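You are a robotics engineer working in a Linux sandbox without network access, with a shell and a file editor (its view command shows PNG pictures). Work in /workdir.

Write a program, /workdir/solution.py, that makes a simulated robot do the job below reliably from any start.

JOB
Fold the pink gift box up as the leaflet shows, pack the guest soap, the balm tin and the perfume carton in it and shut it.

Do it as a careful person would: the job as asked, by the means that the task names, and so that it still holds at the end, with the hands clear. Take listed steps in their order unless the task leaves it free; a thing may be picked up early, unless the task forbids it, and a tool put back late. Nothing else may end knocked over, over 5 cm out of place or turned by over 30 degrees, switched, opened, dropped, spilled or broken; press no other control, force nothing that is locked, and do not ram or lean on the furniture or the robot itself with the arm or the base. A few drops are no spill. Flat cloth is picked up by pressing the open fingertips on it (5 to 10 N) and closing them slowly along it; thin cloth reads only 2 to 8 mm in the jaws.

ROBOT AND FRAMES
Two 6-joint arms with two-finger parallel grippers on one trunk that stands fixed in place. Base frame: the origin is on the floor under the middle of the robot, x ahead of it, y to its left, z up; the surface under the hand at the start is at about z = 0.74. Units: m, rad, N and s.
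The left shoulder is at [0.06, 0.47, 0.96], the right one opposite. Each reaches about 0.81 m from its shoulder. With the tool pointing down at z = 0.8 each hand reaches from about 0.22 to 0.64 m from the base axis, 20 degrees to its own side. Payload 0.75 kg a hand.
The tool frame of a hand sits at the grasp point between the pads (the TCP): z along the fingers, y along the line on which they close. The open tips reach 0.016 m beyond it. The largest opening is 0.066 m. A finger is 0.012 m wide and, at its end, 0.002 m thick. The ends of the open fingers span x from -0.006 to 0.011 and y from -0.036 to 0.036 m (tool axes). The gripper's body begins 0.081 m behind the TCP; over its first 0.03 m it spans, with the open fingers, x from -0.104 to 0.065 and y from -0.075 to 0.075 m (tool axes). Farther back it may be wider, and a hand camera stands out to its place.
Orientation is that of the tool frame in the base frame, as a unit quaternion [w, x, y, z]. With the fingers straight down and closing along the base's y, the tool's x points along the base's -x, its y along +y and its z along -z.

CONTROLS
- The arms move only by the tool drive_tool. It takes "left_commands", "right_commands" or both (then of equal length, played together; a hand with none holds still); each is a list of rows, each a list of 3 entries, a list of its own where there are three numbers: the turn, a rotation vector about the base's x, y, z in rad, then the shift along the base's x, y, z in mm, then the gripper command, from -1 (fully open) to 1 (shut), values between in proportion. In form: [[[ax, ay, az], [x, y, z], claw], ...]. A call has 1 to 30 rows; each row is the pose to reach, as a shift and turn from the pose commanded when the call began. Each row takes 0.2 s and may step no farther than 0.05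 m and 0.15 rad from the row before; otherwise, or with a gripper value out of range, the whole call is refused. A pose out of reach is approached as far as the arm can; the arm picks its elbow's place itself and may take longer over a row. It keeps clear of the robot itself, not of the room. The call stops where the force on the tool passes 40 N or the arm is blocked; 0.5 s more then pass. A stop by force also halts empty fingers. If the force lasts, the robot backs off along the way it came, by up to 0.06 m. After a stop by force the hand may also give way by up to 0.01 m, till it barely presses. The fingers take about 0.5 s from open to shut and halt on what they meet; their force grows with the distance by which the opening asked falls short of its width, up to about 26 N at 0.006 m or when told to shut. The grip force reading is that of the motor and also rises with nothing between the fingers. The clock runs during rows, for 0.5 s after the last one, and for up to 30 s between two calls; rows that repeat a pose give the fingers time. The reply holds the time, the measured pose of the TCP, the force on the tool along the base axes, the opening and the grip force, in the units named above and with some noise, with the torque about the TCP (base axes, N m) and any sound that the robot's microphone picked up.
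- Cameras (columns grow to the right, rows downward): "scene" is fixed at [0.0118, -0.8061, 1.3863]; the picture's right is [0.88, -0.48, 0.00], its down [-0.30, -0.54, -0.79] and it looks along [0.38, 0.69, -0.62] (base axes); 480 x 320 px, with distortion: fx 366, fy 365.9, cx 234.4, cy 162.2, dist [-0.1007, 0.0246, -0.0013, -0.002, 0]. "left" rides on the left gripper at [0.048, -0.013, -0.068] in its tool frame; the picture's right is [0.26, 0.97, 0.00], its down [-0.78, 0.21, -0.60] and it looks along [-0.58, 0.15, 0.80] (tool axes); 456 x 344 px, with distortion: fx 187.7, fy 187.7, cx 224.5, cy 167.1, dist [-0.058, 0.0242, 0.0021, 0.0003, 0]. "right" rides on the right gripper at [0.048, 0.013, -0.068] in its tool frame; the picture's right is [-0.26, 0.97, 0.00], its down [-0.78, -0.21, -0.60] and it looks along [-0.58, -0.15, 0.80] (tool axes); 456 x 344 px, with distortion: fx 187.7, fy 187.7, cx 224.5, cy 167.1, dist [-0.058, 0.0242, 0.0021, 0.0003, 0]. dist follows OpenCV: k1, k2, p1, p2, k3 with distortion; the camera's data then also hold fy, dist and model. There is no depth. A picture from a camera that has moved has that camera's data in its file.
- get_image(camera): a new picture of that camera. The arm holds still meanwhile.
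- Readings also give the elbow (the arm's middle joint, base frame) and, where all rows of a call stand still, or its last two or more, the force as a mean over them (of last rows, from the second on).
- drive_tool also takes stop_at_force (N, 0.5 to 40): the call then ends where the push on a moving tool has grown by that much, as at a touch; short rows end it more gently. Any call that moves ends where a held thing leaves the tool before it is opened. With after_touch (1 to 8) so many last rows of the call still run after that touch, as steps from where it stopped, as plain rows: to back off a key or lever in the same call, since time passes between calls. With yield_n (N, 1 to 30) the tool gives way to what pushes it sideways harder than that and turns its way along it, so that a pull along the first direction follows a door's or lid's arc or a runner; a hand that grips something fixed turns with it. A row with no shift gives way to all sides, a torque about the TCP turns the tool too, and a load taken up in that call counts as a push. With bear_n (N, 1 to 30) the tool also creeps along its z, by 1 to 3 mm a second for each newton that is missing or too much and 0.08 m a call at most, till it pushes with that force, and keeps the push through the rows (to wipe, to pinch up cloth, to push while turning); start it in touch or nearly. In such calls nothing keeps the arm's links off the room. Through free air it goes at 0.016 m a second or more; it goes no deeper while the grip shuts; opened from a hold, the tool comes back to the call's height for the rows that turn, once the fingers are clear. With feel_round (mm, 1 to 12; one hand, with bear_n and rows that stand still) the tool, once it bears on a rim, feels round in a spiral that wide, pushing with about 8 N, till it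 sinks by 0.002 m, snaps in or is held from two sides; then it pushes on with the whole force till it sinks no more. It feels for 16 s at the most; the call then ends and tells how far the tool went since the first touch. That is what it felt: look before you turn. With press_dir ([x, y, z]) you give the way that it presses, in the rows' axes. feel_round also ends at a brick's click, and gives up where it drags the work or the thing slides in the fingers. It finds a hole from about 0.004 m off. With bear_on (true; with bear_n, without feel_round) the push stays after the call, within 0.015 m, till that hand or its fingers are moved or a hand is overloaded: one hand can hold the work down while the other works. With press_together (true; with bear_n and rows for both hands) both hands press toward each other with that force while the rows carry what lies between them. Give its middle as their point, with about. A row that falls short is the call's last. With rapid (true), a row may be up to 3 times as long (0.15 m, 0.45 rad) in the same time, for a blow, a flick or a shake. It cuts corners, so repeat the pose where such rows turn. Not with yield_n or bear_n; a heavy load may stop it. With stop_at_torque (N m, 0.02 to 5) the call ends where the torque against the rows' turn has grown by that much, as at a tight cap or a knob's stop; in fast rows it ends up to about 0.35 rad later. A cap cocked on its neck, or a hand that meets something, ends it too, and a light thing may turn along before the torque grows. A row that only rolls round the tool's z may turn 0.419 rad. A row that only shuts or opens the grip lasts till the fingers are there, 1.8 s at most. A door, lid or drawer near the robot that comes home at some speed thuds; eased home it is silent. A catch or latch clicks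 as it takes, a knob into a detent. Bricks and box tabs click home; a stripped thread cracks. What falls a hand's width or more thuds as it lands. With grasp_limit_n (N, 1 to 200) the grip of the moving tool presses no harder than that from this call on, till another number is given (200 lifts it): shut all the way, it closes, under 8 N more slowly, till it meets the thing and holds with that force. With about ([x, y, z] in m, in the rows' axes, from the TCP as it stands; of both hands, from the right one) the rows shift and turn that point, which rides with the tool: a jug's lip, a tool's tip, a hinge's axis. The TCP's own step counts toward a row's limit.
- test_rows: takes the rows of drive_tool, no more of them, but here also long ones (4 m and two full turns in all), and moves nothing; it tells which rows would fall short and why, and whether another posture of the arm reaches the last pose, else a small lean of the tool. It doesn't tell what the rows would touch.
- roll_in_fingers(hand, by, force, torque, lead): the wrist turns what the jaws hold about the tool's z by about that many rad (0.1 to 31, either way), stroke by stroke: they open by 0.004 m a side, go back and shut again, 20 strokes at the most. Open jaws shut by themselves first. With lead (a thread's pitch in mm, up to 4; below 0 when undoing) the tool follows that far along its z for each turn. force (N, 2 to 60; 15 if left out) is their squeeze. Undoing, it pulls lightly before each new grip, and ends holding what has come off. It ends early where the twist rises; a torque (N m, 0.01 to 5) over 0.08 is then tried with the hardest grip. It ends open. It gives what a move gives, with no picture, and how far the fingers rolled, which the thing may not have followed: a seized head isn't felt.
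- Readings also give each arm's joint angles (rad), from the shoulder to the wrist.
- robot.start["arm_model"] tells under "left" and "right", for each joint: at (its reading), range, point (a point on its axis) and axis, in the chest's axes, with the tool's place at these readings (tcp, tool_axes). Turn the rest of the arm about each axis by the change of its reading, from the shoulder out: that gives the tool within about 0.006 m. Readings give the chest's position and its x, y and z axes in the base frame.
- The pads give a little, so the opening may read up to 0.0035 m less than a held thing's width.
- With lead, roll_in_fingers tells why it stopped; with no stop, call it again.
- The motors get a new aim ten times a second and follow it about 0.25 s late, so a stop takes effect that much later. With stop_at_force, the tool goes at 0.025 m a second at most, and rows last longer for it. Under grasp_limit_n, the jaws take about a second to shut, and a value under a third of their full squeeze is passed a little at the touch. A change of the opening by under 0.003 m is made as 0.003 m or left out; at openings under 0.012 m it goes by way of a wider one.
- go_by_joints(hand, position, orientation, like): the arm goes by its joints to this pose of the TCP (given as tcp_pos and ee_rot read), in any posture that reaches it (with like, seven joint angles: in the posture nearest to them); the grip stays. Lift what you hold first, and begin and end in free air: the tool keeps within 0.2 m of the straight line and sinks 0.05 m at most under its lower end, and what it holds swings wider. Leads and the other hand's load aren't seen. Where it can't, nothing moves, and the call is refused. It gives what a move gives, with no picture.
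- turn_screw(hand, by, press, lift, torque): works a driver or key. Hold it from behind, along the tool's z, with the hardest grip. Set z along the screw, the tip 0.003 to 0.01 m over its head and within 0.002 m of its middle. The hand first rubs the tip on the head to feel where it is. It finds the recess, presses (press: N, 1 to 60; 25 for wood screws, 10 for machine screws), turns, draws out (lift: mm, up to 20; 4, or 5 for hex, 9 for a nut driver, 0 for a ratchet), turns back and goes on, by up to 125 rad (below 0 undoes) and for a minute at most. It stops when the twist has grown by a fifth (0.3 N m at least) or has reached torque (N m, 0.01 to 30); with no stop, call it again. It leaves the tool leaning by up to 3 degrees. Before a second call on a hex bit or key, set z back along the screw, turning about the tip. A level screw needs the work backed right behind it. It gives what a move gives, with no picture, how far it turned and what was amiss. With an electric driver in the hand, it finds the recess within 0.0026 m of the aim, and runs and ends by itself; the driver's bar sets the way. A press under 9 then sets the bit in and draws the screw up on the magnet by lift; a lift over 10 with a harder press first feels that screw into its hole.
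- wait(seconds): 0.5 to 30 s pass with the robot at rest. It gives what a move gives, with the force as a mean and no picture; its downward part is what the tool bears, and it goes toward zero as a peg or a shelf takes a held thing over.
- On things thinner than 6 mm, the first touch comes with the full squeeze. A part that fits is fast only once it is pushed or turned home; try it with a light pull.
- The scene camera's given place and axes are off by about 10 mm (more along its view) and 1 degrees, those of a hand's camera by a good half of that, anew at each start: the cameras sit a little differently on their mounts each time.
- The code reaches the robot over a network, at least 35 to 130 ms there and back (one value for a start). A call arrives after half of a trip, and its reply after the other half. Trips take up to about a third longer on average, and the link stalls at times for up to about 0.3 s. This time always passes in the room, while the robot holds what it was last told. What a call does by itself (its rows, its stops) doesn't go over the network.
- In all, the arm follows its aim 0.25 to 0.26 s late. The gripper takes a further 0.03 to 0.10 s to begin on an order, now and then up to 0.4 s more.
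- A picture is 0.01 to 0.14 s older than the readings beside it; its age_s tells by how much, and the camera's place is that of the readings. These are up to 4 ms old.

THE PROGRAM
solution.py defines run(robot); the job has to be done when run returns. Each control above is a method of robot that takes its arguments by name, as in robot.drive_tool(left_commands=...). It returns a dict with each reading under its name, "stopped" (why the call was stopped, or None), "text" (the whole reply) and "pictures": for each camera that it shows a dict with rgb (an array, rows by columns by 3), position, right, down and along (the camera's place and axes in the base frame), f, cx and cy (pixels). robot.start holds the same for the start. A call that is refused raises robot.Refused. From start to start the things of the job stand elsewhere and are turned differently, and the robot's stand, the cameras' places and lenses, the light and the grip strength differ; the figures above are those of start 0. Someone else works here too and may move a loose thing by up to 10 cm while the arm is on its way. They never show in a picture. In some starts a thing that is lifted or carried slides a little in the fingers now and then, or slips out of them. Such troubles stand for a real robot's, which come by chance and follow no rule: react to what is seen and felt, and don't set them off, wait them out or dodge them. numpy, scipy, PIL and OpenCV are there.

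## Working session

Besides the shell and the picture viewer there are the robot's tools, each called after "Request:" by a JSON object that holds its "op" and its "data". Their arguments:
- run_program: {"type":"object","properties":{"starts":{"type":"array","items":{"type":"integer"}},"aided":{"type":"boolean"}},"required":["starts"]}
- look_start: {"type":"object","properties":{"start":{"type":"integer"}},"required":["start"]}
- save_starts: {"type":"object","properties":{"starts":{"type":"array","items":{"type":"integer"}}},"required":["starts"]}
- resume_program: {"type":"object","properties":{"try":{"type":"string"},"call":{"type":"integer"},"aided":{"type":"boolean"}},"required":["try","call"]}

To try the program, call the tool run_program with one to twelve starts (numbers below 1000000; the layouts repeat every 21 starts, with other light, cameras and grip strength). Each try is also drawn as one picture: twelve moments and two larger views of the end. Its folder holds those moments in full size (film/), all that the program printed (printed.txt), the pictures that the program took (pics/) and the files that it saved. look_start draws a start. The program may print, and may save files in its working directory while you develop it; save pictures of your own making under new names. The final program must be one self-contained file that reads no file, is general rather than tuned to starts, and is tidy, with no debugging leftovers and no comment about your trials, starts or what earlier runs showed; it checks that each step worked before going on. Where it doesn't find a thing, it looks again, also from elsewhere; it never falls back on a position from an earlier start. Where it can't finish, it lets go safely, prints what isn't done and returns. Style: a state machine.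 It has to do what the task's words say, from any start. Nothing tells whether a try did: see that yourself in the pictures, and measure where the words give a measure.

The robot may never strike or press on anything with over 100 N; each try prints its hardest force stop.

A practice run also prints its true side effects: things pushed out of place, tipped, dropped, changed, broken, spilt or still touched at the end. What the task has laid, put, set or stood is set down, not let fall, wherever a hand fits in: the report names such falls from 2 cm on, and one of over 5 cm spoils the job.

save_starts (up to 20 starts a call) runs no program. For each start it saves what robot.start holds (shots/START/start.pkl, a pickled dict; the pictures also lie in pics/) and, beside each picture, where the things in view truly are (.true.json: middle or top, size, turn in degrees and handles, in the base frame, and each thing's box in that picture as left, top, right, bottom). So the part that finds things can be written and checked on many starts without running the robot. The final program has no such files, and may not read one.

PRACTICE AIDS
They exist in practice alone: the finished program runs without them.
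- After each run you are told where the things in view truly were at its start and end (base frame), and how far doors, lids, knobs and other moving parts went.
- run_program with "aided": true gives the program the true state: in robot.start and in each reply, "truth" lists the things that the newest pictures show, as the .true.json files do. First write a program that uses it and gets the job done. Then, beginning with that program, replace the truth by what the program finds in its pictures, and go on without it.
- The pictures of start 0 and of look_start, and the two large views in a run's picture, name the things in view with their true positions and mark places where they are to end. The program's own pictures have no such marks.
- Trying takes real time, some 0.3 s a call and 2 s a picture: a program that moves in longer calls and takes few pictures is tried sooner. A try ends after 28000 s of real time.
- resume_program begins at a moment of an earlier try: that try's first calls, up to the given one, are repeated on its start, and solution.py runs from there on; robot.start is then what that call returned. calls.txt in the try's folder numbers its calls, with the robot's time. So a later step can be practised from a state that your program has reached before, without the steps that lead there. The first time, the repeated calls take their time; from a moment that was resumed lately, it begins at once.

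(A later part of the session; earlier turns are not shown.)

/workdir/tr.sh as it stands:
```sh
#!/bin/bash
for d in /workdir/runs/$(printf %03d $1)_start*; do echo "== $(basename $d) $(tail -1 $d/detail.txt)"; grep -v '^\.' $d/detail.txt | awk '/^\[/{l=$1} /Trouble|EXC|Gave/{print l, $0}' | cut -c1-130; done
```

Request:
{"op": "run_program", "data": {"starts": [1,8,14,26,27,30,37,40], "aided": true}}

```text
start 1: the program ran to its end; ended at 1044 s after 491 calls; force stops 1, the hardest at 47 N; side effects: none; picture: runs/057_start1/film.png
truly, at the start (base frame, m): pink gift box middle [0.377, -0.181, 0.741], turned -81.0 degrees; guest soap middle [0.271, -0.019, 0.749], turned -133.0 degrees; pink gift box inside top [0.378, -0.181, 0.743], turned -81.0 degrees; balm tin middle [0.381, 0.03, 0.749], turned 21.0 degrees; perfume carton middle [0.543, -0.395, 0.75], turned 135.0 degrees; pink gift box left front ear middle [0.282, -0.088, 0.741], turned to -0.0 degrees (shut 90.0, open 0.0); pink gift box left side middle [0.36, -0.076, 0.741], turned to 0.0 degrees (shut 90.0, open 0.0); pink gift box left back ear middle [0.435, -0.064, 0.741], turned to 0.0 degrees (shut 90.0, open 0.0); pink gift box front wall middle [0.3, -0.194, 0.741], turned to -0.0 degrees (shut 90.0, open 0.0); pink gift box wall top middle [0.277, -0.198, 0.741], turned to -0.0 degrees (shut 90.0, open 0.0); pink gift box inner wall middle [0.254, -0.201, 0.741], turned to 0.0 degrees (shut 90.0, open 0.0); pink gift box left lid wing middle [0.511, -0.062, 0.741], turned to 0.0 degrees (shut 90.0, open 0.0); pink gift box right side middle [0.394, -0.287, 0.741], turned to 0.0 degrees (shut 90.0, open 0.0); pink gift box right back ear middle [0.469,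 -0.275, 0.741], turned to 0.0 degrees (shut 90.0, open 0.0); pink gift box back wall middle [0.453, -0.169, 0.741], turned to -0.0 degrees (shut 90.0, open 0.0); pink gift box right front ear middle [0.316, -0.3, 0.741], turned to -0.0 degrees (shut 90.0, open 0.0)
truly, at the end (base frame, m): pink gift box inside top [0.377, -0.009, 0.743], turned -2.0 degrees; pink gift box wall top middle [0.376, -0.064, 0.782], turned to 94.0 degrees (shut 90.0, open 0.0); pink gift box front wall middle [0.375, -0.067, 0.762], turned to 89.3 degrees (shut 90.0, open 0.0); pink gift box inner wall middle [0.376, -0.06, 0.762], turned to 85.0 degrees (shut 90.0, open 0.0); pink gift box lid flap middle [0.376, -0.056, 0.761], turned to 83.8 degrees (shut 90.0, open 0.0); pink gift box back wall middle [0.379, 0.047, 0.762], turned to 87.1 degrees (shut 90.0, open 0.0); pink gift box left side middle [0.291, -0.008, 0.762], turned to 89.8 degrees (shut 90.0, open 0.0); pink gift box left lid wing middle [0.296, -0.003, 0.765], turned to 91.5 degrees (shut 90.0, open 0.0); pink gift box lid middle [0.378, -0.004, 0.78], turned to 95.6 degrees (shut 90.0, open 0.0)
truly, parts that move: pink gift box left front ear turns from 90 (shut) to 0 (open) degrees: -0 at the start, -6.5 to 147.6 on the way, 89.5 at the end; pink gift box left side turns from 90 (shut) to 0 (open) degrees: 0 at the start, 0 to 138.7 on the way, 89.8 at the end; pink gift box left back ear turns from 90 (shut) to 0 (open) degrees: 0 at the start, -6.5 to 172 on the way, 89.3 at the end; pink gift box front wall turns from 90 (shut) to 0 (open) degrees: -0 at the start, -0.1 to 90.6 on the way, 89.3 at the end; pink gift box wall top turns from 90 (shut) to 0 (open) degrees: -0 at the start, -0 to 134.1 on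 the way, 94 at the end; pink gift box inner wall turns from 90 (shut) to 0 (open) degrees: 0 at the start, -2.1 to 107.3 on the way, 85 at the end; pink gift box left lid wing turns from 90 (shut) to 0 (open) degrees: 0 at the start, 0 to 172 on the way, 91.5 at the end; pink gift box right side turns from 90 (shut) to 0 (open) degrees: 0 at the start, 0 to 138.1 on the way, 89.8 at the end
The box is folded, packed and shut.
calls 492 pics 149 cpu 15 clock 1043.7

start 8: the program ran to its end; ended at 986 s after 486 calls; force stops 0; side effects: none; picture: runs/057_start8/film.png
truly, at the start (base frame, m): pink gift box middle [0.401, -0.005, 0.741], turned -50.0 degrees; guest soap middle [0.307, 0.181, 0.749], turned -173.0 degrees; pink gift box inside top [0.402, -0.004, 0.743], turned -50.0 degrees; balm tin middle [0.448, 0.268, 0.749], turned 65.0 degrees; perfume carton middle [0.517, -0.375, 0.75], turned -164.0 degrees; pink gift box inner wall middle [0.305, -0.085, 0.741], turned to 0.0 degrees (shut 90.0, open 0.0); pink gift box wall top middle [0.323, -0.07, 0.741], turned to -0.0 degrees (shut 90.0, open 0.0); pink gift box front wall middle [0.341, -0.055, 0.741], turned to -0.0 degrees (shut 90.0, open 0.0); pink gift box right front ear middle [0.409, -0.138, 0.741], turned to -0.0 degrees (shut 90.0, open 0.0); pink gift box left side middle [0.332, 0.077, 0.741], turned to 0.0 degrees (shut 90.0, open 0.0); pink gift box left back ear middle [0.391, 0.126, 0.741], turned to 0.0 degrees (shut 90.0, open 0.0); pink gift box right side middle [0.469, -0.088, 0.741], turned to 0.0 degrees (shut 90.0, open 0.0); pink gift box left front ear middle [0.271, 0.026, 0.741], turned to -0.0 degrees (shut 90.0, open 0.0); pink gift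 box left lid wing middle [0.455, 0.166, 0.741], turned to 0.0 degrees (shut 90.0, open 0.0); pink gift box back wall middle [0.46, 0.044, 0.741], turned to -0.0 degrees (shut 90.0, open 0.0); pink gift box right back ear middle [0.528, -0.038, 0.741], turned to 0.0 degrees (shut 90.0, open 0.0)
truly, at the end (base frame, m): pink gift box inside top [0.393, -0.023, 0.743], turned -1.0 degrees; pink gift box wall top middle [0.392, -0.079, 0.782], turned to 94.9 degrees (shut 90.0, open 0.0); pink gift box front wall middle [0.392, -0.082, 0.762], turned to 89.3 degrees (shut 90.0, open 0.0); pink gift box inner wall middle [0.392, -0.075, 0.762], turned to 84.1 degrees (shut 90.0, open 0.0); pink gift box lid flap middle [0.392, -0.07, 0.76], turned to 83.0 degrees (shut 90.0, open 0.0); pink gift box left side middle [0.306, -0.024, 0.762], turned to 89.8 degrees (shut 90.0, open 0.0); pink gift box left lid wing middle [0.311, -0.018, 0.764], turned to 90.7 degrees (shut 90.0, open 0.0); pink gift box back wall middle [0.394, 0.033, 0.762], turned to 87.2 degrees (shut 90.0, open 0.0); pink gift box lid middle [0.393, -0.018, 0.779], turned to 96.3 degrees (shut 90.0, open 0.0)
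truly, parts that move: pink gift box inner wall turns from 90 (shut) to 0 (open) degrees: 0 at the start, 0 to 107.9 on the way, 84.1 at the end; pink gift box wall top turns from 90 (shut) to 0 (open) degrees: -0 at the start, -0 to 136.4 on the way, 94.9 at the end; pink gift box front wall turns from 90 (shut) to 0 (open) degrees: -0 at the start, -0.1 to 90.5 on the way, 89.3 at the end; pink gift box right front ear turns from 90 (shut) to 0 (open) degrees: -0 at the start, -5.1 to 146 on the way, 89.5 at the end; pink gift box left side turns from 90 (shut) to 0 (open) degrees: 0 at the start, 0 to 137.6 on the way, 89.8 at the end; pink gift box left back ear turns from 90 (shut) to 0 (open) degrees: 0 at the start, -4.6 to 172 on the way, 89.3 at the end; pink gift box right side turns from 90 (shut) to 0 (open) degrees: 0 at the start, 0 to 137.9 on the way, 89.8 at the end; pink gift box left front ear turns from 90 (shut) to 0 (open) degrees: -0 at the start, -4.6 to 139.7 on the way, 89.5 at the end
The box is folded, packed and shut.
calls 487 pics 147 cpu 15 clock 985.5

start 14: the program ran to its end; ended at 1030 s after 482 calls; force stops 0; side effects: none; picture: runs/057_start14/film.png
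truly, at the start (base frame, m): pink gift box middle [0.419, -0.063, 0.741], turned 161.0 degrees; guest soap middle [0.231, 0.039, 0.749], turned -166.0 degrees; pink gift box inside top [0.419, -0.065, 0.743], turned 161.0 degrees; balm tin middle [0.286, 0.112, 0.749], turned -3.0 degrees; perfume carton middle [0.533, -0.25, 0.75], turned -52.0 degrees; pink gift box lid flap middle [0.349, -0.268, 0.741], turned to 0.0 degrees (shut 90.0, open 0.0); pink gift box lid middle [0.371, -0.205, 0.741], turned to 0.0 degrees (shut 90.0, open 0.0); pink gift box left lid wing middle [0.462, -0.238, 0.741], turned to 0.0 degrees (shut 90.0, open 0.0); pink gift box right front ear middle [0.344, 0.046, 0.741], turned to -0.0 degrees (shut 90.0, open 0.0); pink gift box back wall middle [0.394, -0.136, 0.741], turned to -0.0 degrees (shut 90.0, open 0.0); pink gift box right side middle [0.318, -0.028, 0.741], turned to 0.0 degrees (shut 90.0, open 0.0); pink gift box left back ear middle [0.496, -0.17, 0.741], turned to 0.0 degrees (shut 90.0, open 0.0); pink gift box right lid wing middle [0.279, -0.175, 0.741], turned to 0.0 degrees (shut 90.0, open 0.0); pink gift box right back ear middle [0.294, -0.101, 0.741], turned to 0.0 degrees (shut 90.0, open 0.0); pink gift box front wall middle [0.445, 0.01, 0.741], turned to -0.0 degrees (shut 90.0, open 0.0); pink gift box wall top middle [0.452, 0.032, 0.741], turned to -0.0 degrees (shut 90.0, open 0.0)
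truly, at the end (base frame, m): pink gift box middle [0.393, -0.058, 0.741], turned 7.0 degrees; pink gift box inside top [0.393, -0.057, 0.743], turned 7.0 degrees; pink gift box wall top middle [0.399, -0.111, 0.782], turned to 95.0 degrees (shut 90.0, open 0.0); pink gift box front wall middle [0.4, -0.115, 0.762], turned to 89.3 degrees (shut 90.0, open 0.0); pink gift box inner wall middle [0.399, -0.108, 0.762], turned to 84.0 degrees (shut 90.0, open 0.0); pink gift box lid flap middle [0.398, -0.103, 0.761], turned to 83.3 degrees (shut 90.0, open 0.0); pink gift box left side middle [0.307, -0.068, 0.762], turned to 89.8 degrees (shut 90.0, open 0.0); pink gift box left lid wing middle [0.311, -0.062, 0.765], turned to 90.3 degrees (shut 90.0, open 0.0); pink gift box lid middle [0.392, -0.051, 0.78], turned to 96.1 degrees (shut 90.0, open 0.0)
truly, parts that move: pink gift box lid flap turns from 90 (shut) to 0 (open) degrees: 0 at the start, 0 to 124.1 on the way, 83.3 at the end; pink gift box lid turns from 90 (shut) to 0 (open) degrees: 0 at the start, -0.3 to 96.4 on the way, 96.1 at the end; pink gift box left lid wing turns from 90 (shut) to 0 (open) degrees: 0 at the start, 0 to 172 on the way, 90.3 at the end; pink gift box right front ear turns from 90 (shut) to 0 (open) degrees: -0 at the start, -4 to 146.6 on the way, 89.5 at the end; pink gift box back wall turns from 90 (shut) to 0 (open) degrees: -0 at the start, -0.8 to 91 on the way, 87.1 at the end; pink gift box right side turns from 90 (shut) to 0 (open) degrees: 0 at the start, 0 to 137.3 on the way, 89.8 at the end; pink gift box left back ear turns from 90 (shut) to 0 (open) degrees: 0 at the start, -2.4 to 172 on the way, 89.3 at the end; pink gift box right lid wing turns from 90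 (shut) to 0 (open) degrees: 0 at the start, 0 to 172 on the way, 90.5 at the end
The box is folded, packed and shut.
calls 483 pics 148 cpu 16 clock 1030.3

start 26: the program ran to its end; ended at 1063 s after 494 calls; force stops 1, the hardest at 40 N; side effects: none; picture: runs/057_start26/film.png
truly, at the start (base frame, m): pink gift box middle [0.309, -0.066, 0.741], turned -108.0 degrees; guest soap middle [0.419, 0.156, 0.749], turned -12.0 degrees; pink gift box inside top [0.311, -0.067, 0.743], turned -108.0 degrees; balm tin middle [0.328, 0.148, 0.749], turned 69.0 degrees; perfume carton middle [0.537, -0.248, 0.75], turned -30.0 degrees; pink gift box right side middle [0.277, -0.168, 0.741], turned to 0.0 degrees (shut 90.0, open 0.0); pink gift box right back ear middle [0.35, -0.191, 0.741], turned to 0.0 degrees (shut 90.0, open 0.0); pink gift box back wall middle [0.383, -0.09, 0.741], turned to -0.0 degrees (shut 90.0, open 0.0); pink gift box left front ear middle [0.267, 0.06, 0.741], turned to -0.0 degrees (shut 90.0, open 0.0); pink gift box left side middle [0.342, 0.036, 0.741], turned to 0.0 degrees (shut 90.0, open 0.0); pink gift box right lid wing middle [0.424, -0.205, 0.741], turned to 0.0 degrees (shut 90.0, open 0.0); pink gift box right front ear middle [0.201, -0.144, 0.741], turned to -0.0 degrees (shut 90.0, open 0.0); pink gift box lid middle [0.451, -0.112, 0.741], turned to -0.0 degrees (shut 90.0, open 0.0); pink gift box front wall middle [0.236, -0.043, 0.741], turned to -0.0 degrees (shut 90.0, open 0.0); pink gift box left back ear middle [0.415, 0.012, 0.741], turned to 0.0 degrees (shut 90.0, open 0.0); pink gift box wall top middle [0.213, -0.035, 0.741], turned to -0.0 degrees (shut 90.0, open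 0.0)
truly, at the end (base frame, m): pink gift box inside top [0.379, -0.012, 0.743], turned -2.0 degrees; pink gift box wall top middle [0.377, -0.067, 0.782], turned to 95.1 degrees (shut 90.0, open 0.0); pink gift box front wall middle [0.377, -0.071, 0.762], turned to 89.3 degrees (shut 90.0, open 0.0); pink gift box inner wall middle [0.377, -0.064, 0.762], turned to 83.9 degrees (shut 90.0, open 0.0); pink gift box back wall middle [0.381, 0.044, 0.762], turned to 87.2 degrees (shut 90.0, open 0.0); pink gift box left side middle [0.292, -0.011, 0.762], turned to 89.8 degrees (shut 90.0, open 0.0); pink gift box left lid wing middle [0.297, -0.006, 0.764], turned to 91.0 degrees (shut 90.0, open 0.0); pink gift box lid middle [0.379, -0.007, 0.779], turned to 96.4 degrees (shut 90.0, open 0.0)
truly, parts that move: pink gift box right side turns from 90 (shut) to 0 (open) degrees: 0 at the start, 0 to 137.4 on the way, 89.8 at the end; pink gift box right back ear turns from 90 (shut) to 0 (open) degrees: 0 at the start, -4.4 to 172 on the way, 89.4 at the end; pink gift box back wall turns from 90 (shut) to 0 (open) degrees: -0 at the start, -0.7 to 91 on the way, 87.2 at the end; pink gift box left front ear turns from 90 (shut) to 0 (open) degrees: -0 at the start, -4.6 to 144.5 on the way, 89.5 at the end; pink gift box left side turns from 90 (shut) to 0 (open) degrees: 0 at the start, 0 to 137.5 on the way, 89.8 at the end; pink gift box right lid wing turns from 90 (shut) to 0 (open) degrees: 0 at the start, 0 to 172 on the way, 90.8 at the end; pink gift box right front ear turns from 90 (shut) to 0 (open) degrees: -0 at the start, -4.4 to 144.8 on the way, 89.5 at the end; pink gift box lid turns from 90 (shut) to 0 (open) degrees: -0 at the start, -0.4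 to 96.4 on the way, 96.4 at the end
The box is folded, packed and shut.
calls 495 pics 146 cpu 15 clock 1063.3

start 27: the program ran to its end; ended at 1403 s after 691 calls; force stops 1, the hardest at 43 N; side effects: none; picture: runs/057_start27/film.png
truly, at the start (base frame, m): pink gift box middle [0.341, -0.109, 0.741], turned -76.0 degrees; guest soap middle [0.434, 0.21, 0.749], turned -133.0 degrees; pink gift box inside top [0.342, -0.109, 0.743], turned -76.0 degrees; balm tin middle [0.296, 0.112, 0.749], turned -87.0 degrees; perfume carton middle [0.32, -0.297, 0.75], turned -170.0 degrees; pink gift box right back ear middle [0.441, -0.195, 0.741], turned to 0.0 degrees (shut 90.0, open 0.0); pink gift box right side middle [0.366, -0.213, 0.741], turned to 0.0 degrees (shut 90.0, open 0.0); pink gift box left back ear middle [0.39, 0.013, 0.741], turned to 0.0 degrees (shut 90.0, open 0.0); pink gift box left side middle [0.315, -0.005, 0.741], turned to 0.0 degrees (shut 90.0, open 0.0); pink gift box right front ear middle [0.29, -0.232, 0.741], turned to -0.0 degrees (shut 90.0, open 0.0); pink gift box right lid wing middle [0.511, -0.167, 0.741], turned to 0.0 degrees (shut 90.0, open 0.0); pink gift box left lid wing middle [0.465, 0.021, 0.741], turned to 0.0 degrees (shut 90.0, open 0.0); pink gift box left front ear middle [0.239, -0.024, 0.741], turned to -0.0 degrees (shut 90.0, open 0.0); pink gift box back wall middle [0.416, -0.091, 0.741], turned to -0.0 degrees (shut 90.0, open 0.0); gift box leaflet middle [0.705, -0.141, 0.873], turned -94.0 degrees; pink gift box lid middle [0.486, -0.073, 0.741], turned to -0.0 degrees (shut 90.0, open 0.0)
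truly, at the end (base frame, m): pink gift box inside top [0.389, -0.039, 0.743], turned -1.0 degrees; pink gift box wall top middle [0.388, -0.094, 0.782], turned to 94.5 degrees (shut 90.0, open 0.0); pink gift box front wall middle [0.388, -0.097, 0.762], turned to 89.3 degrees (shut 90.0, open 0.0); pink gift box inner wall middle [0.388, -0.09, 0.762], turned to 84.5 degrees (shut 90.0, open 0.0); pink gift box lid flap middle [0.388, -0.086, 0.762], turned to 84.5 degrees (shut 90.0, open 0.0); pink gift box left side middle [0.302, -0.039, 0.762], turned to 90.1 degrees (shut 90.0, open 0.0); pink gift box left lid wing middle [0.307, -0.034, 0.766], turned to 91.5 degrees (shut 90.0, open 0.0); pink gift box lid middle [0.389, -0.034, 0.78], turned to 95.0 degrees (shut 90.0, open 0.0)
truly, parts that move: pink gift box right back ear turns from 90 (shut) to 0 (open) degrees: 0 at the start, -4.9 to 172 on the way, 91.1 at the end; pink gift box right side turns from 90 (shut) to 0 (open) degrees: 0 at the start, 0 to 137.6 on the way, 89.8 at the end; pink gift box left back ear turns from 90 (shut) to 0 (open) degrees: 0 at the start, -6.5 to 172 on the way, 91.5 at the end; pink gift box left side turns from 90 (shut) to 0 (open) degrees: 0 at the start, 0 to 138.4 on the way, 90.1 at the end; pink gift box right front ear turns from 90 (shut) to 0 (open) degrees: -0 at the start, -4.9 to 144.5 on the way, 89.5 at the end; pink gift box right lid wing turns from 90 (shut) to 0 (open) degrees: 0 at the start, 0 to 172 on the way, 87.7 at the end; pink gift box left lid wing turns from 90 (shut) to 0 (open) degrees: 0 at the start, 0 to 172 on the way, 91.5 at the end; pink gift box left front ear turns from 90 (shut) to 0 (open) degrees: -0 at the start, -6.5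 to 147.2 on the way, 89.5 at the end
The box is folded, packed and shut.
calls 692 pics 198 cpu 19 clock 1402.8

start 30: the program ran to its end; ended at 1059 s after 503 calls; force stops 1, the hardest at 46 N; side effects: none; picture: runs/057_start30/film.png
truly, at the start (base frame, m): pink gift box middle [0.409, -0.014, 0.741], turned -93.0 degrees; guest soap middle [0.355, 0.165, 0.749], turned -107.0 degrees; pink gift box inside top [0.41, -0.014, 0.743], turned -93.0 degrees; balm tin middle [0.298, 0.244, 0.749], turned 177.0 degrees; perfume carton middle [0.488, -0.275, 0.75], turned 97.0 degrees; pink gift box right side middle [0.403, -0.121, 0.741], turned to 0.0 degrees (shut 90.0, open 0.0); pink gift box right front ear middle [0.324, -0.117, 0.741], turned to -0.0 degrees (shut 90.0, open 0.0); pink gift box right back ear middle [0.48, -0.125, 0.741], turned to 0.0 degrees (shut 90.0, open 0.0); pink gift box left side middle [0.414, 0.093, 0.741], turned to 0.0 degrees (shut 90.0, open 0.0); pink gift box left front ear middle [0.336, 0.097, 0.741], turned to -0.0 degrees (shut 90.0, open 0.0); pink gift box front wall middle [0.332, -0.01, 0.741], turned to -0.0 degrees (shut 90.0, open 0.0); pink gift box back wall middle [0.486, -0.018, 0.741], turned to -0.0 degrees (shut 90.0, open 0.0); pink gift box left back ear middle [0.491, 0.089, 0.741], turned to 0.0 degrees (shut 90.0, open 0.0); pink gift box wall top middle [0.308, -0.009, 0.741], turned to -0.0 degrees (shut 90.0, open 0.0); pink gift box right lid wing middle [0.555, -0.119, 0.741], turned to 0.0 degrees (shut 90.0, open 0.0); pink gift box inner wall middle [0.284, -0.008, 0.741], turned to 0.0 degrees (shut 90.0, open 0.0)
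truly, at the end (base frame, m): pink gift box inside top [0.399, -0.013, 0.743], turned 1.0 degrees; pink gift box wall top middle [0.4, -0.068, 0.782], turned to 94.2 degrees (shut 90.0, open 0.0); pink gift box front wall middle [0.4, -0.072, 0.762], turned to 89.3 degrees (shut 90.0, open 0.0); pink gift box inner wall middle [0.4, -0.064, 0.762], turned to 84.8 degrees (shut 90.0, open 0.0); pink gift box lid flap middle [0.4, -0.06, 0.761], turned to 83.6 degrees (shut 90.0, open 0.0); pink gift box left side middle [0.313, -0.016, 0.762], turned to 89.8 degrees (shut 90.0, open 0.0); pink gift box left lid wing middle [0.317, -0.01, 0.765], turned to 90.8 degrees (shut 90.0, open 0.0); pink gift box back wall middle [0.399, 0.043, 0.762], turned to 87.2 degrees (shut 90.0, open 0.0); pink gift box lid middle [0.399, -0.008, 0.78], turned to 95.8 degrees (shut 90.0, open 0.0)
truly, parts that move: pink gift box right side turns from 90 (shut) to 0 (open) degrees: 0 at the start, 0 to 137.4 on the way, 89.8 at the end; pink gift box right front ear turns from 90 (shut) to 0 (open) degrees: -0 at the start, -4.3 to 147.3 on the way, 89.5 at the end; pink gift box right back ear turns from 90 (shut) to 0 (open) degrees: 0 at the start, -4.3 to 172 on the way, 89.5 at the end; pink gift box left side turns from 90 (shut) to 0 (open) degrees: 0 at the start, 0 to 138.6 on the way, 89.8 at the end; pink gift box left front ear turns from 90 (shut) to 0 (open) degrees: -0 at the start, -6.5 to 142.8 on the way, 89.5 at the end; pink gift box front wall turns from 90 (shut) to 0 (open) degrees: -0 at the start, -0.1 to 90.5 on the way, 89.3 at the end; pink gift box back wall turns from 90 (shut) to 0 (open) degrees: -0 at the start, -0.7 to 90.7 on the way, 87.2 at the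 end; pink gift box left back ear turns from 90 (shut) to 0 (open) degrees: 0 at the start, -6.5 to 172 on the way, 89.4 at the end
The box is folded, packed and shut.
calls 504 pics 151 cpu 15 clock 1058.7

start 37: the program ran to its end; ended at 1089 s after 525 calls; force stops 2, the hardest at 45 N; side effects: none; picture: runs/057_start37/film.png
truly, at the start (base frame, m): pink gift box middle [0.46, 0.015, 0.741], turned 86.0 degrees; guest soap middle [0.478, 0.206, 0.749], turned 34.0 degrees; pink gift box inside top [0.458, 0.015, 0.743], turned 86.0 degrees; balm tin middle [0.574, 0.204, 0.749], turned 158.0 degrees; perfume carton middle [0.318, -0.183, 0.75], turned 90.0 degrees; pink gift box left back ear middle [0.376, -0.087, 0.741], turned to 0.0 degrees (shut 90.0, open 0.0); pink gift box left lid wing middle [0.302, -0.071, 0.741], turned to 0.0 degrees (shut 90.0, open 0.0); pink gift box left side middle [0.453, -0.092, 0.741], turned to 0.0 degrees (shut 90.0, open 0.0); pink gift box lid middle [0.311, 0.025, 0.741], turned to -0.0 degrees (shut 90.0, open 0.0); pink gift box back wall middle [0.383, 0.02, 0.741], turned to -0.0 degrees (shut 90.0, open 0.0); pink gift box lid flap middle [0.244, 0.03, 0.741], turned to -0.0 degrees (shut 90.0, open 0.0); pink gift box right back ear middle [0.391, 0.127, 0.741], turned to 0.0 degrees (shut 90.0, open 0.0); pink gift box right lid wing middle [0.315, 0.122, 0.741], turned to 0.0 degrees (shut 90.0, open 0.0); pink gift box left front ear middle [0.531, -0.097, 0.741], turned to -0.0 degrees (shut 90.0, open 0.0); pink gift box right side middle [0.467, 0.122, 0.741], turned to 0.0 degrees (shut 90.0, open 0.0); pink gift box front wall middle [0.537, 0.009, 0.741], turned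 to -0.0 degrees (shut 90.0, open 0.0)
truly, at the end (base frame, m): pink gift box inside top [0.397, -0.009, 0.743], turned -2.0 degrees; pink gift box wall top middle [0.396, -0.065, 0.782], turned to 94.9 degrees (shut 90.0, open 0.0); pink gift box front wall middle [0.396, -0.068, 0.762], turned to 89.3 degrees (shut 90.0, open 0.0); pink gift box inner wall middle [0.396, -0.061, 0.762], turned to 84.2 degrees (shut 90.0, open 0.0); pink gift box lid flap middle [0.396, -0.056, 0.764], turned to 85.2 degrees (shut 90.0, open 0.0); pink gift box back wall middle [0.399, 0.047, 0.762], turned to 87.0 degrees (shut 90.0, open 0.0); pink gift box left side middle [0.311, -0.009, 0.762], turned to 89.9 degrees (shut 90.0, open 0.0); pink gift box left lid wing middle [0.315, -0.004, 0.767], turned to 90.9 degrees (shut 90.0, open 0.0)
truly, parts that move: pink gift box left back ear turns from 90 (shut) to 0 (open) degrees: 0 at the start, -7 to 172 on the way, 89.3 at the end; pink gift box left lid wing turns from 90 (shut) to 0 (open) degrees: 0 at the start, 0 to 172 on the way, 90.9 at the end; pink gift box left side turns from 90 (shut) to 0 (open) degrees: 0 at the start, 0 to 139 on the way, 89.9 at the end; pink gift box lid turns from 90 (shut) to 0 (open) degrees: -0 at the start, -0.5 to 95.5 on the way, 94.1 at the end; pink gift box back wall turns from 90 (shut) to 0 (open) degrees: -0 at the start, -0.9 to 90.7 on the way, 87 at the end; pink gift box lid flap turns from 90 (shut) to 0 (open) degrees: -0 at the start, -0 to 126.1 on the way, 85.2 at the end; pink gift box right back ear turns from 90 (shut) to 0 (open) degrees: 0 at the start, -6 to 172 on the way, 89.3 at the end; pink gift box right lid wing turns from 90 (shut) to 0 (open) degrees: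 0 at the start, 0 to 172 on the way, 91.7 at the end
The box is folded, packed and shut.
calls 526 pics 154 cpu 16 clock 1089.0

start 40: the program ran to its end; ended at 1187 s after 591 calls; force stops 1, the hardest at 40 N; side effects: none; picture: runs/057_start40/film.png
truly, at the start (base frame, m): pink gift box middle [0.416, -0.07, 0.741], turned -120.0 degrees; guest soap middle [0.542, 0.267, 0.749], turned 101.0 degrees; pink gift box inside top [0.417, -0.071, 0.743], turned -120.0 degrees; balm tin middle [0.303, 0.151, 0.749], turned -5.0 degrees; perfume carton middle [0.598, -0.268, 0.75], turned 135.0 degrees; pink gift box right front ear middle [0.294, -0.124, 0.741], turned to -0.0 degrees (shut 90.0, open 0.0); pink gift box right side middle [0.363, -0.163, 0.741], turned to 0.0 degrees (shut 90.0, open 0.0); pink gift box front wall middle [0.348, -0.032, 0.741], turned to -0.0 degrees (shut 90.0, open 0.0); pink gift box wall top middle [0.328, -0.02, 0.741], turned to -0.0 degrees (shut 90.0, open 0.0); pink gift box inner wall middle [0.307, -0.008, 0.741], turned to 0.0 degrees (shut 90.0, open 0.0); pink gift box right back ear middle [0.429, -0.201, 0.741], turned to 0.0 degrees (shut 90.0, open 0.0); pink gift box back wall middle [0.483, -0.108, 0.741], turned to -0.0 degrees (shut 90.0, open 0.0); pink gift box left front ear middle [0.4, 0.062, 0.741], turned to -0.0 degrees (shut 90.0, open 0.0); pink gift box left side middle [0.468, 0.023, 0.741], turned to 0.0 degrees (shut 90.0, open 0.0); pink gift box right lid wing middle [0.5, -0.229, 0.741], turned to 0.0 degrees (shut 90.0, open 0.0); pink gift box lid middle [0.545, -0.144, 0.741], turned to -0.0 degrees (shut 90.0, open 0.0)
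truly, at the end (base frame, m): pink gift box inside top [0.382, -0.019, 0.743], turned -1.0 degrees; pink gift box wall top middle [0.381, -0.074, 0.782], turned to 95.0 degrees (shut 90.0, open 0.0); pink gift box front wall middle [0.381, -0.078, 0.762], turned to 89.3 degrees (shut 90.0, open 0.0); pink gift box inner wall middle [0.381, -0.07, 0.762], turned to 84.0 degrees (shut 90.0, open 0.0); pink gift box lid flap middle [0.381, -0.066, 0.761], turned to 83.9 degrees (shut 90.0, open 0.0); pink gift box left side middle [0.296, -0.02, 0.762], turned to 90.4 degrees (shut 90.0, open 0.0); pink gift box back wall middle [0.383, 0.037, 0.762], turned to 87.3 degrees (shut 90.0, open 0.0); pink gift box left lid wing middle [0.3, -0.014, 0.765], turned to 90.8 degrees (shut 90.0, open 0.0); pink gift box lid middle [0.382, -0.014, 0.78], turned to 95.5 degrees (shut 90.0, open 0.0)
truly, parts that move: pink gift box right front ear turns from 90 (shut) to 0 (open) degrees: -0 at the start, -8.7 to 148.4 on the way, 89.5 at the end; pink gift box right side turns from 90 (shut) to 0 (open) degrees: 0 at the start, 0 to 139.7 on the way, 90 at the end; pink gift box front wall turns from 90 (shut) to 0 (open) degrees: -0 at the start, -0.1 to 90.5 on the way, 89.3 at the end; pink gift box wall top turns from 90 (shut) to 0 (open) degrees: -0 at the start, -0 to 133.7 on the way, 95 at the end; pink gift box inner wall turns from 90 (shut) to 0 (open) degrees: 0 at the start, 0 to 107.1 on the way, 84 at the end; pink gift box right back ear turns from 90 (shut) to 0 (open) degrees: 0 at the start, -8.7 to 172 on the way, 91 at the end; pink gift box back wall turns from 90 (shut) to 0 (open) degrees: -0 at the start, -0.8 to 91 on the way, 87.3 at the end; pink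 gift box left front ear turns from 90 (shut) to 0 (open) degrees: -0 at the start, -4.5 to 143.5 on the way, 89.5 at the end
The box is folded, packed and shut.
calls 592 pics 167 cpu 16 clock 1187.0
```

```bash
cd /workdir && ls && wc -l src/*.py
```

```text
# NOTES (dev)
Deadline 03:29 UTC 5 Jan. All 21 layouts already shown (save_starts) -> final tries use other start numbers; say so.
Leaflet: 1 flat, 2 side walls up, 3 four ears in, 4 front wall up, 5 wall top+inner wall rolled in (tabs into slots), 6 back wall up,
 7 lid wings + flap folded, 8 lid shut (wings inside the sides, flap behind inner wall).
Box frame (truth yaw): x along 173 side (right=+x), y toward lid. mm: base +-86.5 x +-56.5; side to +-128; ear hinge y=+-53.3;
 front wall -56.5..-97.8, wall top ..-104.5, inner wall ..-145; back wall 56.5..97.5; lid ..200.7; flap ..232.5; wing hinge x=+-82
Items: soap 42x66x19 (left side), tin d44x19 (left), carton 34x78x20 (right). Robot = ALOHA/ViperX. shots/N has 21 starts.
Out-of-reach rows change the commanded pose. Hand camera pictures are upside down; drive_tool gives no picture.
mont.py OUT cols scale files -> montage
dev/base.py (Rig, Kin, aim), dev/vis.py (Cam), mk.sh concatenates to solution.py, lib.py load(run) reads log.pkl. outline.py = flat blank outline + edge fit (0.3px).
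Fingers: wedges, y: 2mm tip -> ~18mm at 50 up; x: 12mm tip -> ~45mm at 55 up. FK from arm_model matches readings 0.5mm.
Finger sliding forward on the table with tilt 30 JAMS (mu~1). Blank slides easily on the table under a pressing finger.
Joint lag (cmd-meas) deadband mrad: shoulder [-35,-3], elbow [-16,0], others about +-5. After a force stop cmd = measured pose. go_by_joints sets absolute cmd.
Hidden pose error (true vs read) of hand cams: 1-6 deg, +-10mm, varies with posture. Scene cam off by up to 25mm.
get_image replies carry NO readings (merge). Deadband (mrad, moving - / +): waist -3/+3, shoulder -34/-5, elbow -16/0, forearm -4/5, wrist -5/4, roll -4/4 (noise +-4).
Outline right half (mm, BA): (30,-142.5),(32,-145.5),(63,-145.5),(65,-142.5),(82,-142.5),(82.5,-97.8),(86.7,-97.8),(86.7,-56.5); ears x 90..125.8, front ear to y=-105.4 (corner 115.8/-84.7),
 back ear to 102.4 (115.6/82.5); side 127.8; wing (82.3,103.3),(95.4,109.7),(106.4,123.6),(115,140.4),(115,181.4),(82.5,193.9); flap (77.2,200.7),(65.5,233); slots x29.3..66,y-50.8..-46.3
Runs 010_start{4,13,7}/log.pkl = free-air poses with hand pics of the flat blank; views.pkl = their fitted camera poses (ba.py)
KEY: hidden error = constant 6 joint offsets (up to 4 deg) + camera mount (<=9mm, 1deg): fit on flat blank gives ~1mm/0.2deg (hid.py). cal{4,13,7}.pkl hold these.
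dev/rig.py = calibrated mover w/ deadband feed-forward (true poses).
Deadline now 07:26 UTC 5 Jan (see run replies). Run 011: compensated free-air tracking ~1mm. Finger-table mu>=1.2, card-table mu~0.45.
Arm stiffness: radial 3-4 N/mm, vertical ~1, tangential (waist) 0.2 -> use force feed-forward dq=K^-1 J^T F. Side wall lifted by edge friction to 8deg then slipped (push too weak/sideways).
L.py
__pycache__
at.py
ba.py
cal13.pkl
cal4.pkl
cal7.pkl
d.sh
dev
dry.py
ed.py
fing.py
hid.py
lag.py
lay.py
lib.py
mk.sh
mont.py
outline.py
pics
rooms.pkl
rooms.py
runs
shots
sl.py
sm.py
solution.py
src
start0
t.py
tr.sh
view
views.pkl
  105 src/00_head.py
  221 src/10_arm.py
  127 src/20_model.py
  387 src/30_vision.py
   58 src/40_plan.py
  179 src/45_poses.py
  159 src/47_stages.py
  689 src/50_job.py
 1925 total
```

```bash
cd /workdir && ./tr.sh 57
```

```text
== 057_start1 calls 492 pics 149 cpu 15 clock 1043.7
[336] Trouble at 'wings': stopped in row 7 (left hand): the force on the tool passed its limit at 47 N (the readings are from afte
== 057_start14 calls 483 pics 148 cpu 16 clock 1030.3
== 057_start26 calls 495 pics 146 cpu 15 clock 1063.3
[240] Trouble at 'front': stopped in row 9 (left hand): the force on the tool passed its limit at 40 N (the readings are from afte
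== 057_start27 calls 692 pics 198 cpu 19 clock 1402.8
[469] Trouble at 'flap': stopped in row 7 (left hand): the force on the tool passed its limit at 43 N (the readings are from after
[547] Trouble at 'pack': the left hand can't reach [386. -41. 144.]
[564] Trouble at 'pack': the left hand can't reach [386. -40. 144.]
[581] Trouble at 'pack': the left hand can't reach [385. -40. 144.]
[598] Trouble at 'pack': the left hand can't reach [386. -40. 144.]
[615] Trouble at 'pack': the left hand can't reach [385. -40. 144.]
[632] Trouble at 'pack': the left hand can't reach [385. -40. 144.]
== 057_start30 calls 504 pics 151 cpu 15 clock 1058.7
[42] Trouble at 'clear': the balm tin isn't in the fingers
[335] Trouble at 'wings': stopped in row 9 (left hand): the force on the tool passed its limit at 46 N (the readings are from afte
== 057_start37 calls 526 pics 154 cpu 16 clock 1089.0
[248] Trouble at 'front': stopped in row 9 (left hand): the force on the tool passed its limit at 40 N (the readings are from afte
[370] Trouble at 'wings': stopped in row 7 (left hand): the force on the tool passed its limit at 45 N (the readings are from afte
== 057_start40 calls 592 pics 167 cpu 16 clock 1187.0
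[216] Trouble at 'hook': stopped in row 4 (left hand): the force on the tool passed its limit at 40 N (the readings are from after
[435] Trouble at 'pack': stopped in row 8 (left hand): the held thing left the tool; the commanded pose is now the measured one
[479] Trouble at 'pack': the box isn't where it was
[498] Trouble at 'pack': the left hand can't reach [394. -18. 144.]
[515] Trouble at 'pack': the left hand can't reach [394. -19. 144.]
[532] Trouble at 'pack': the left hand can't reach [395. -18. 144.]
== 057_start8 calls 487 pics 147 cpu 15 clock 985.5
[42] Trouble at 'clear': stopped in row 5 (left hand): the held thing left the tool; the commanded pose is now the measured one
```

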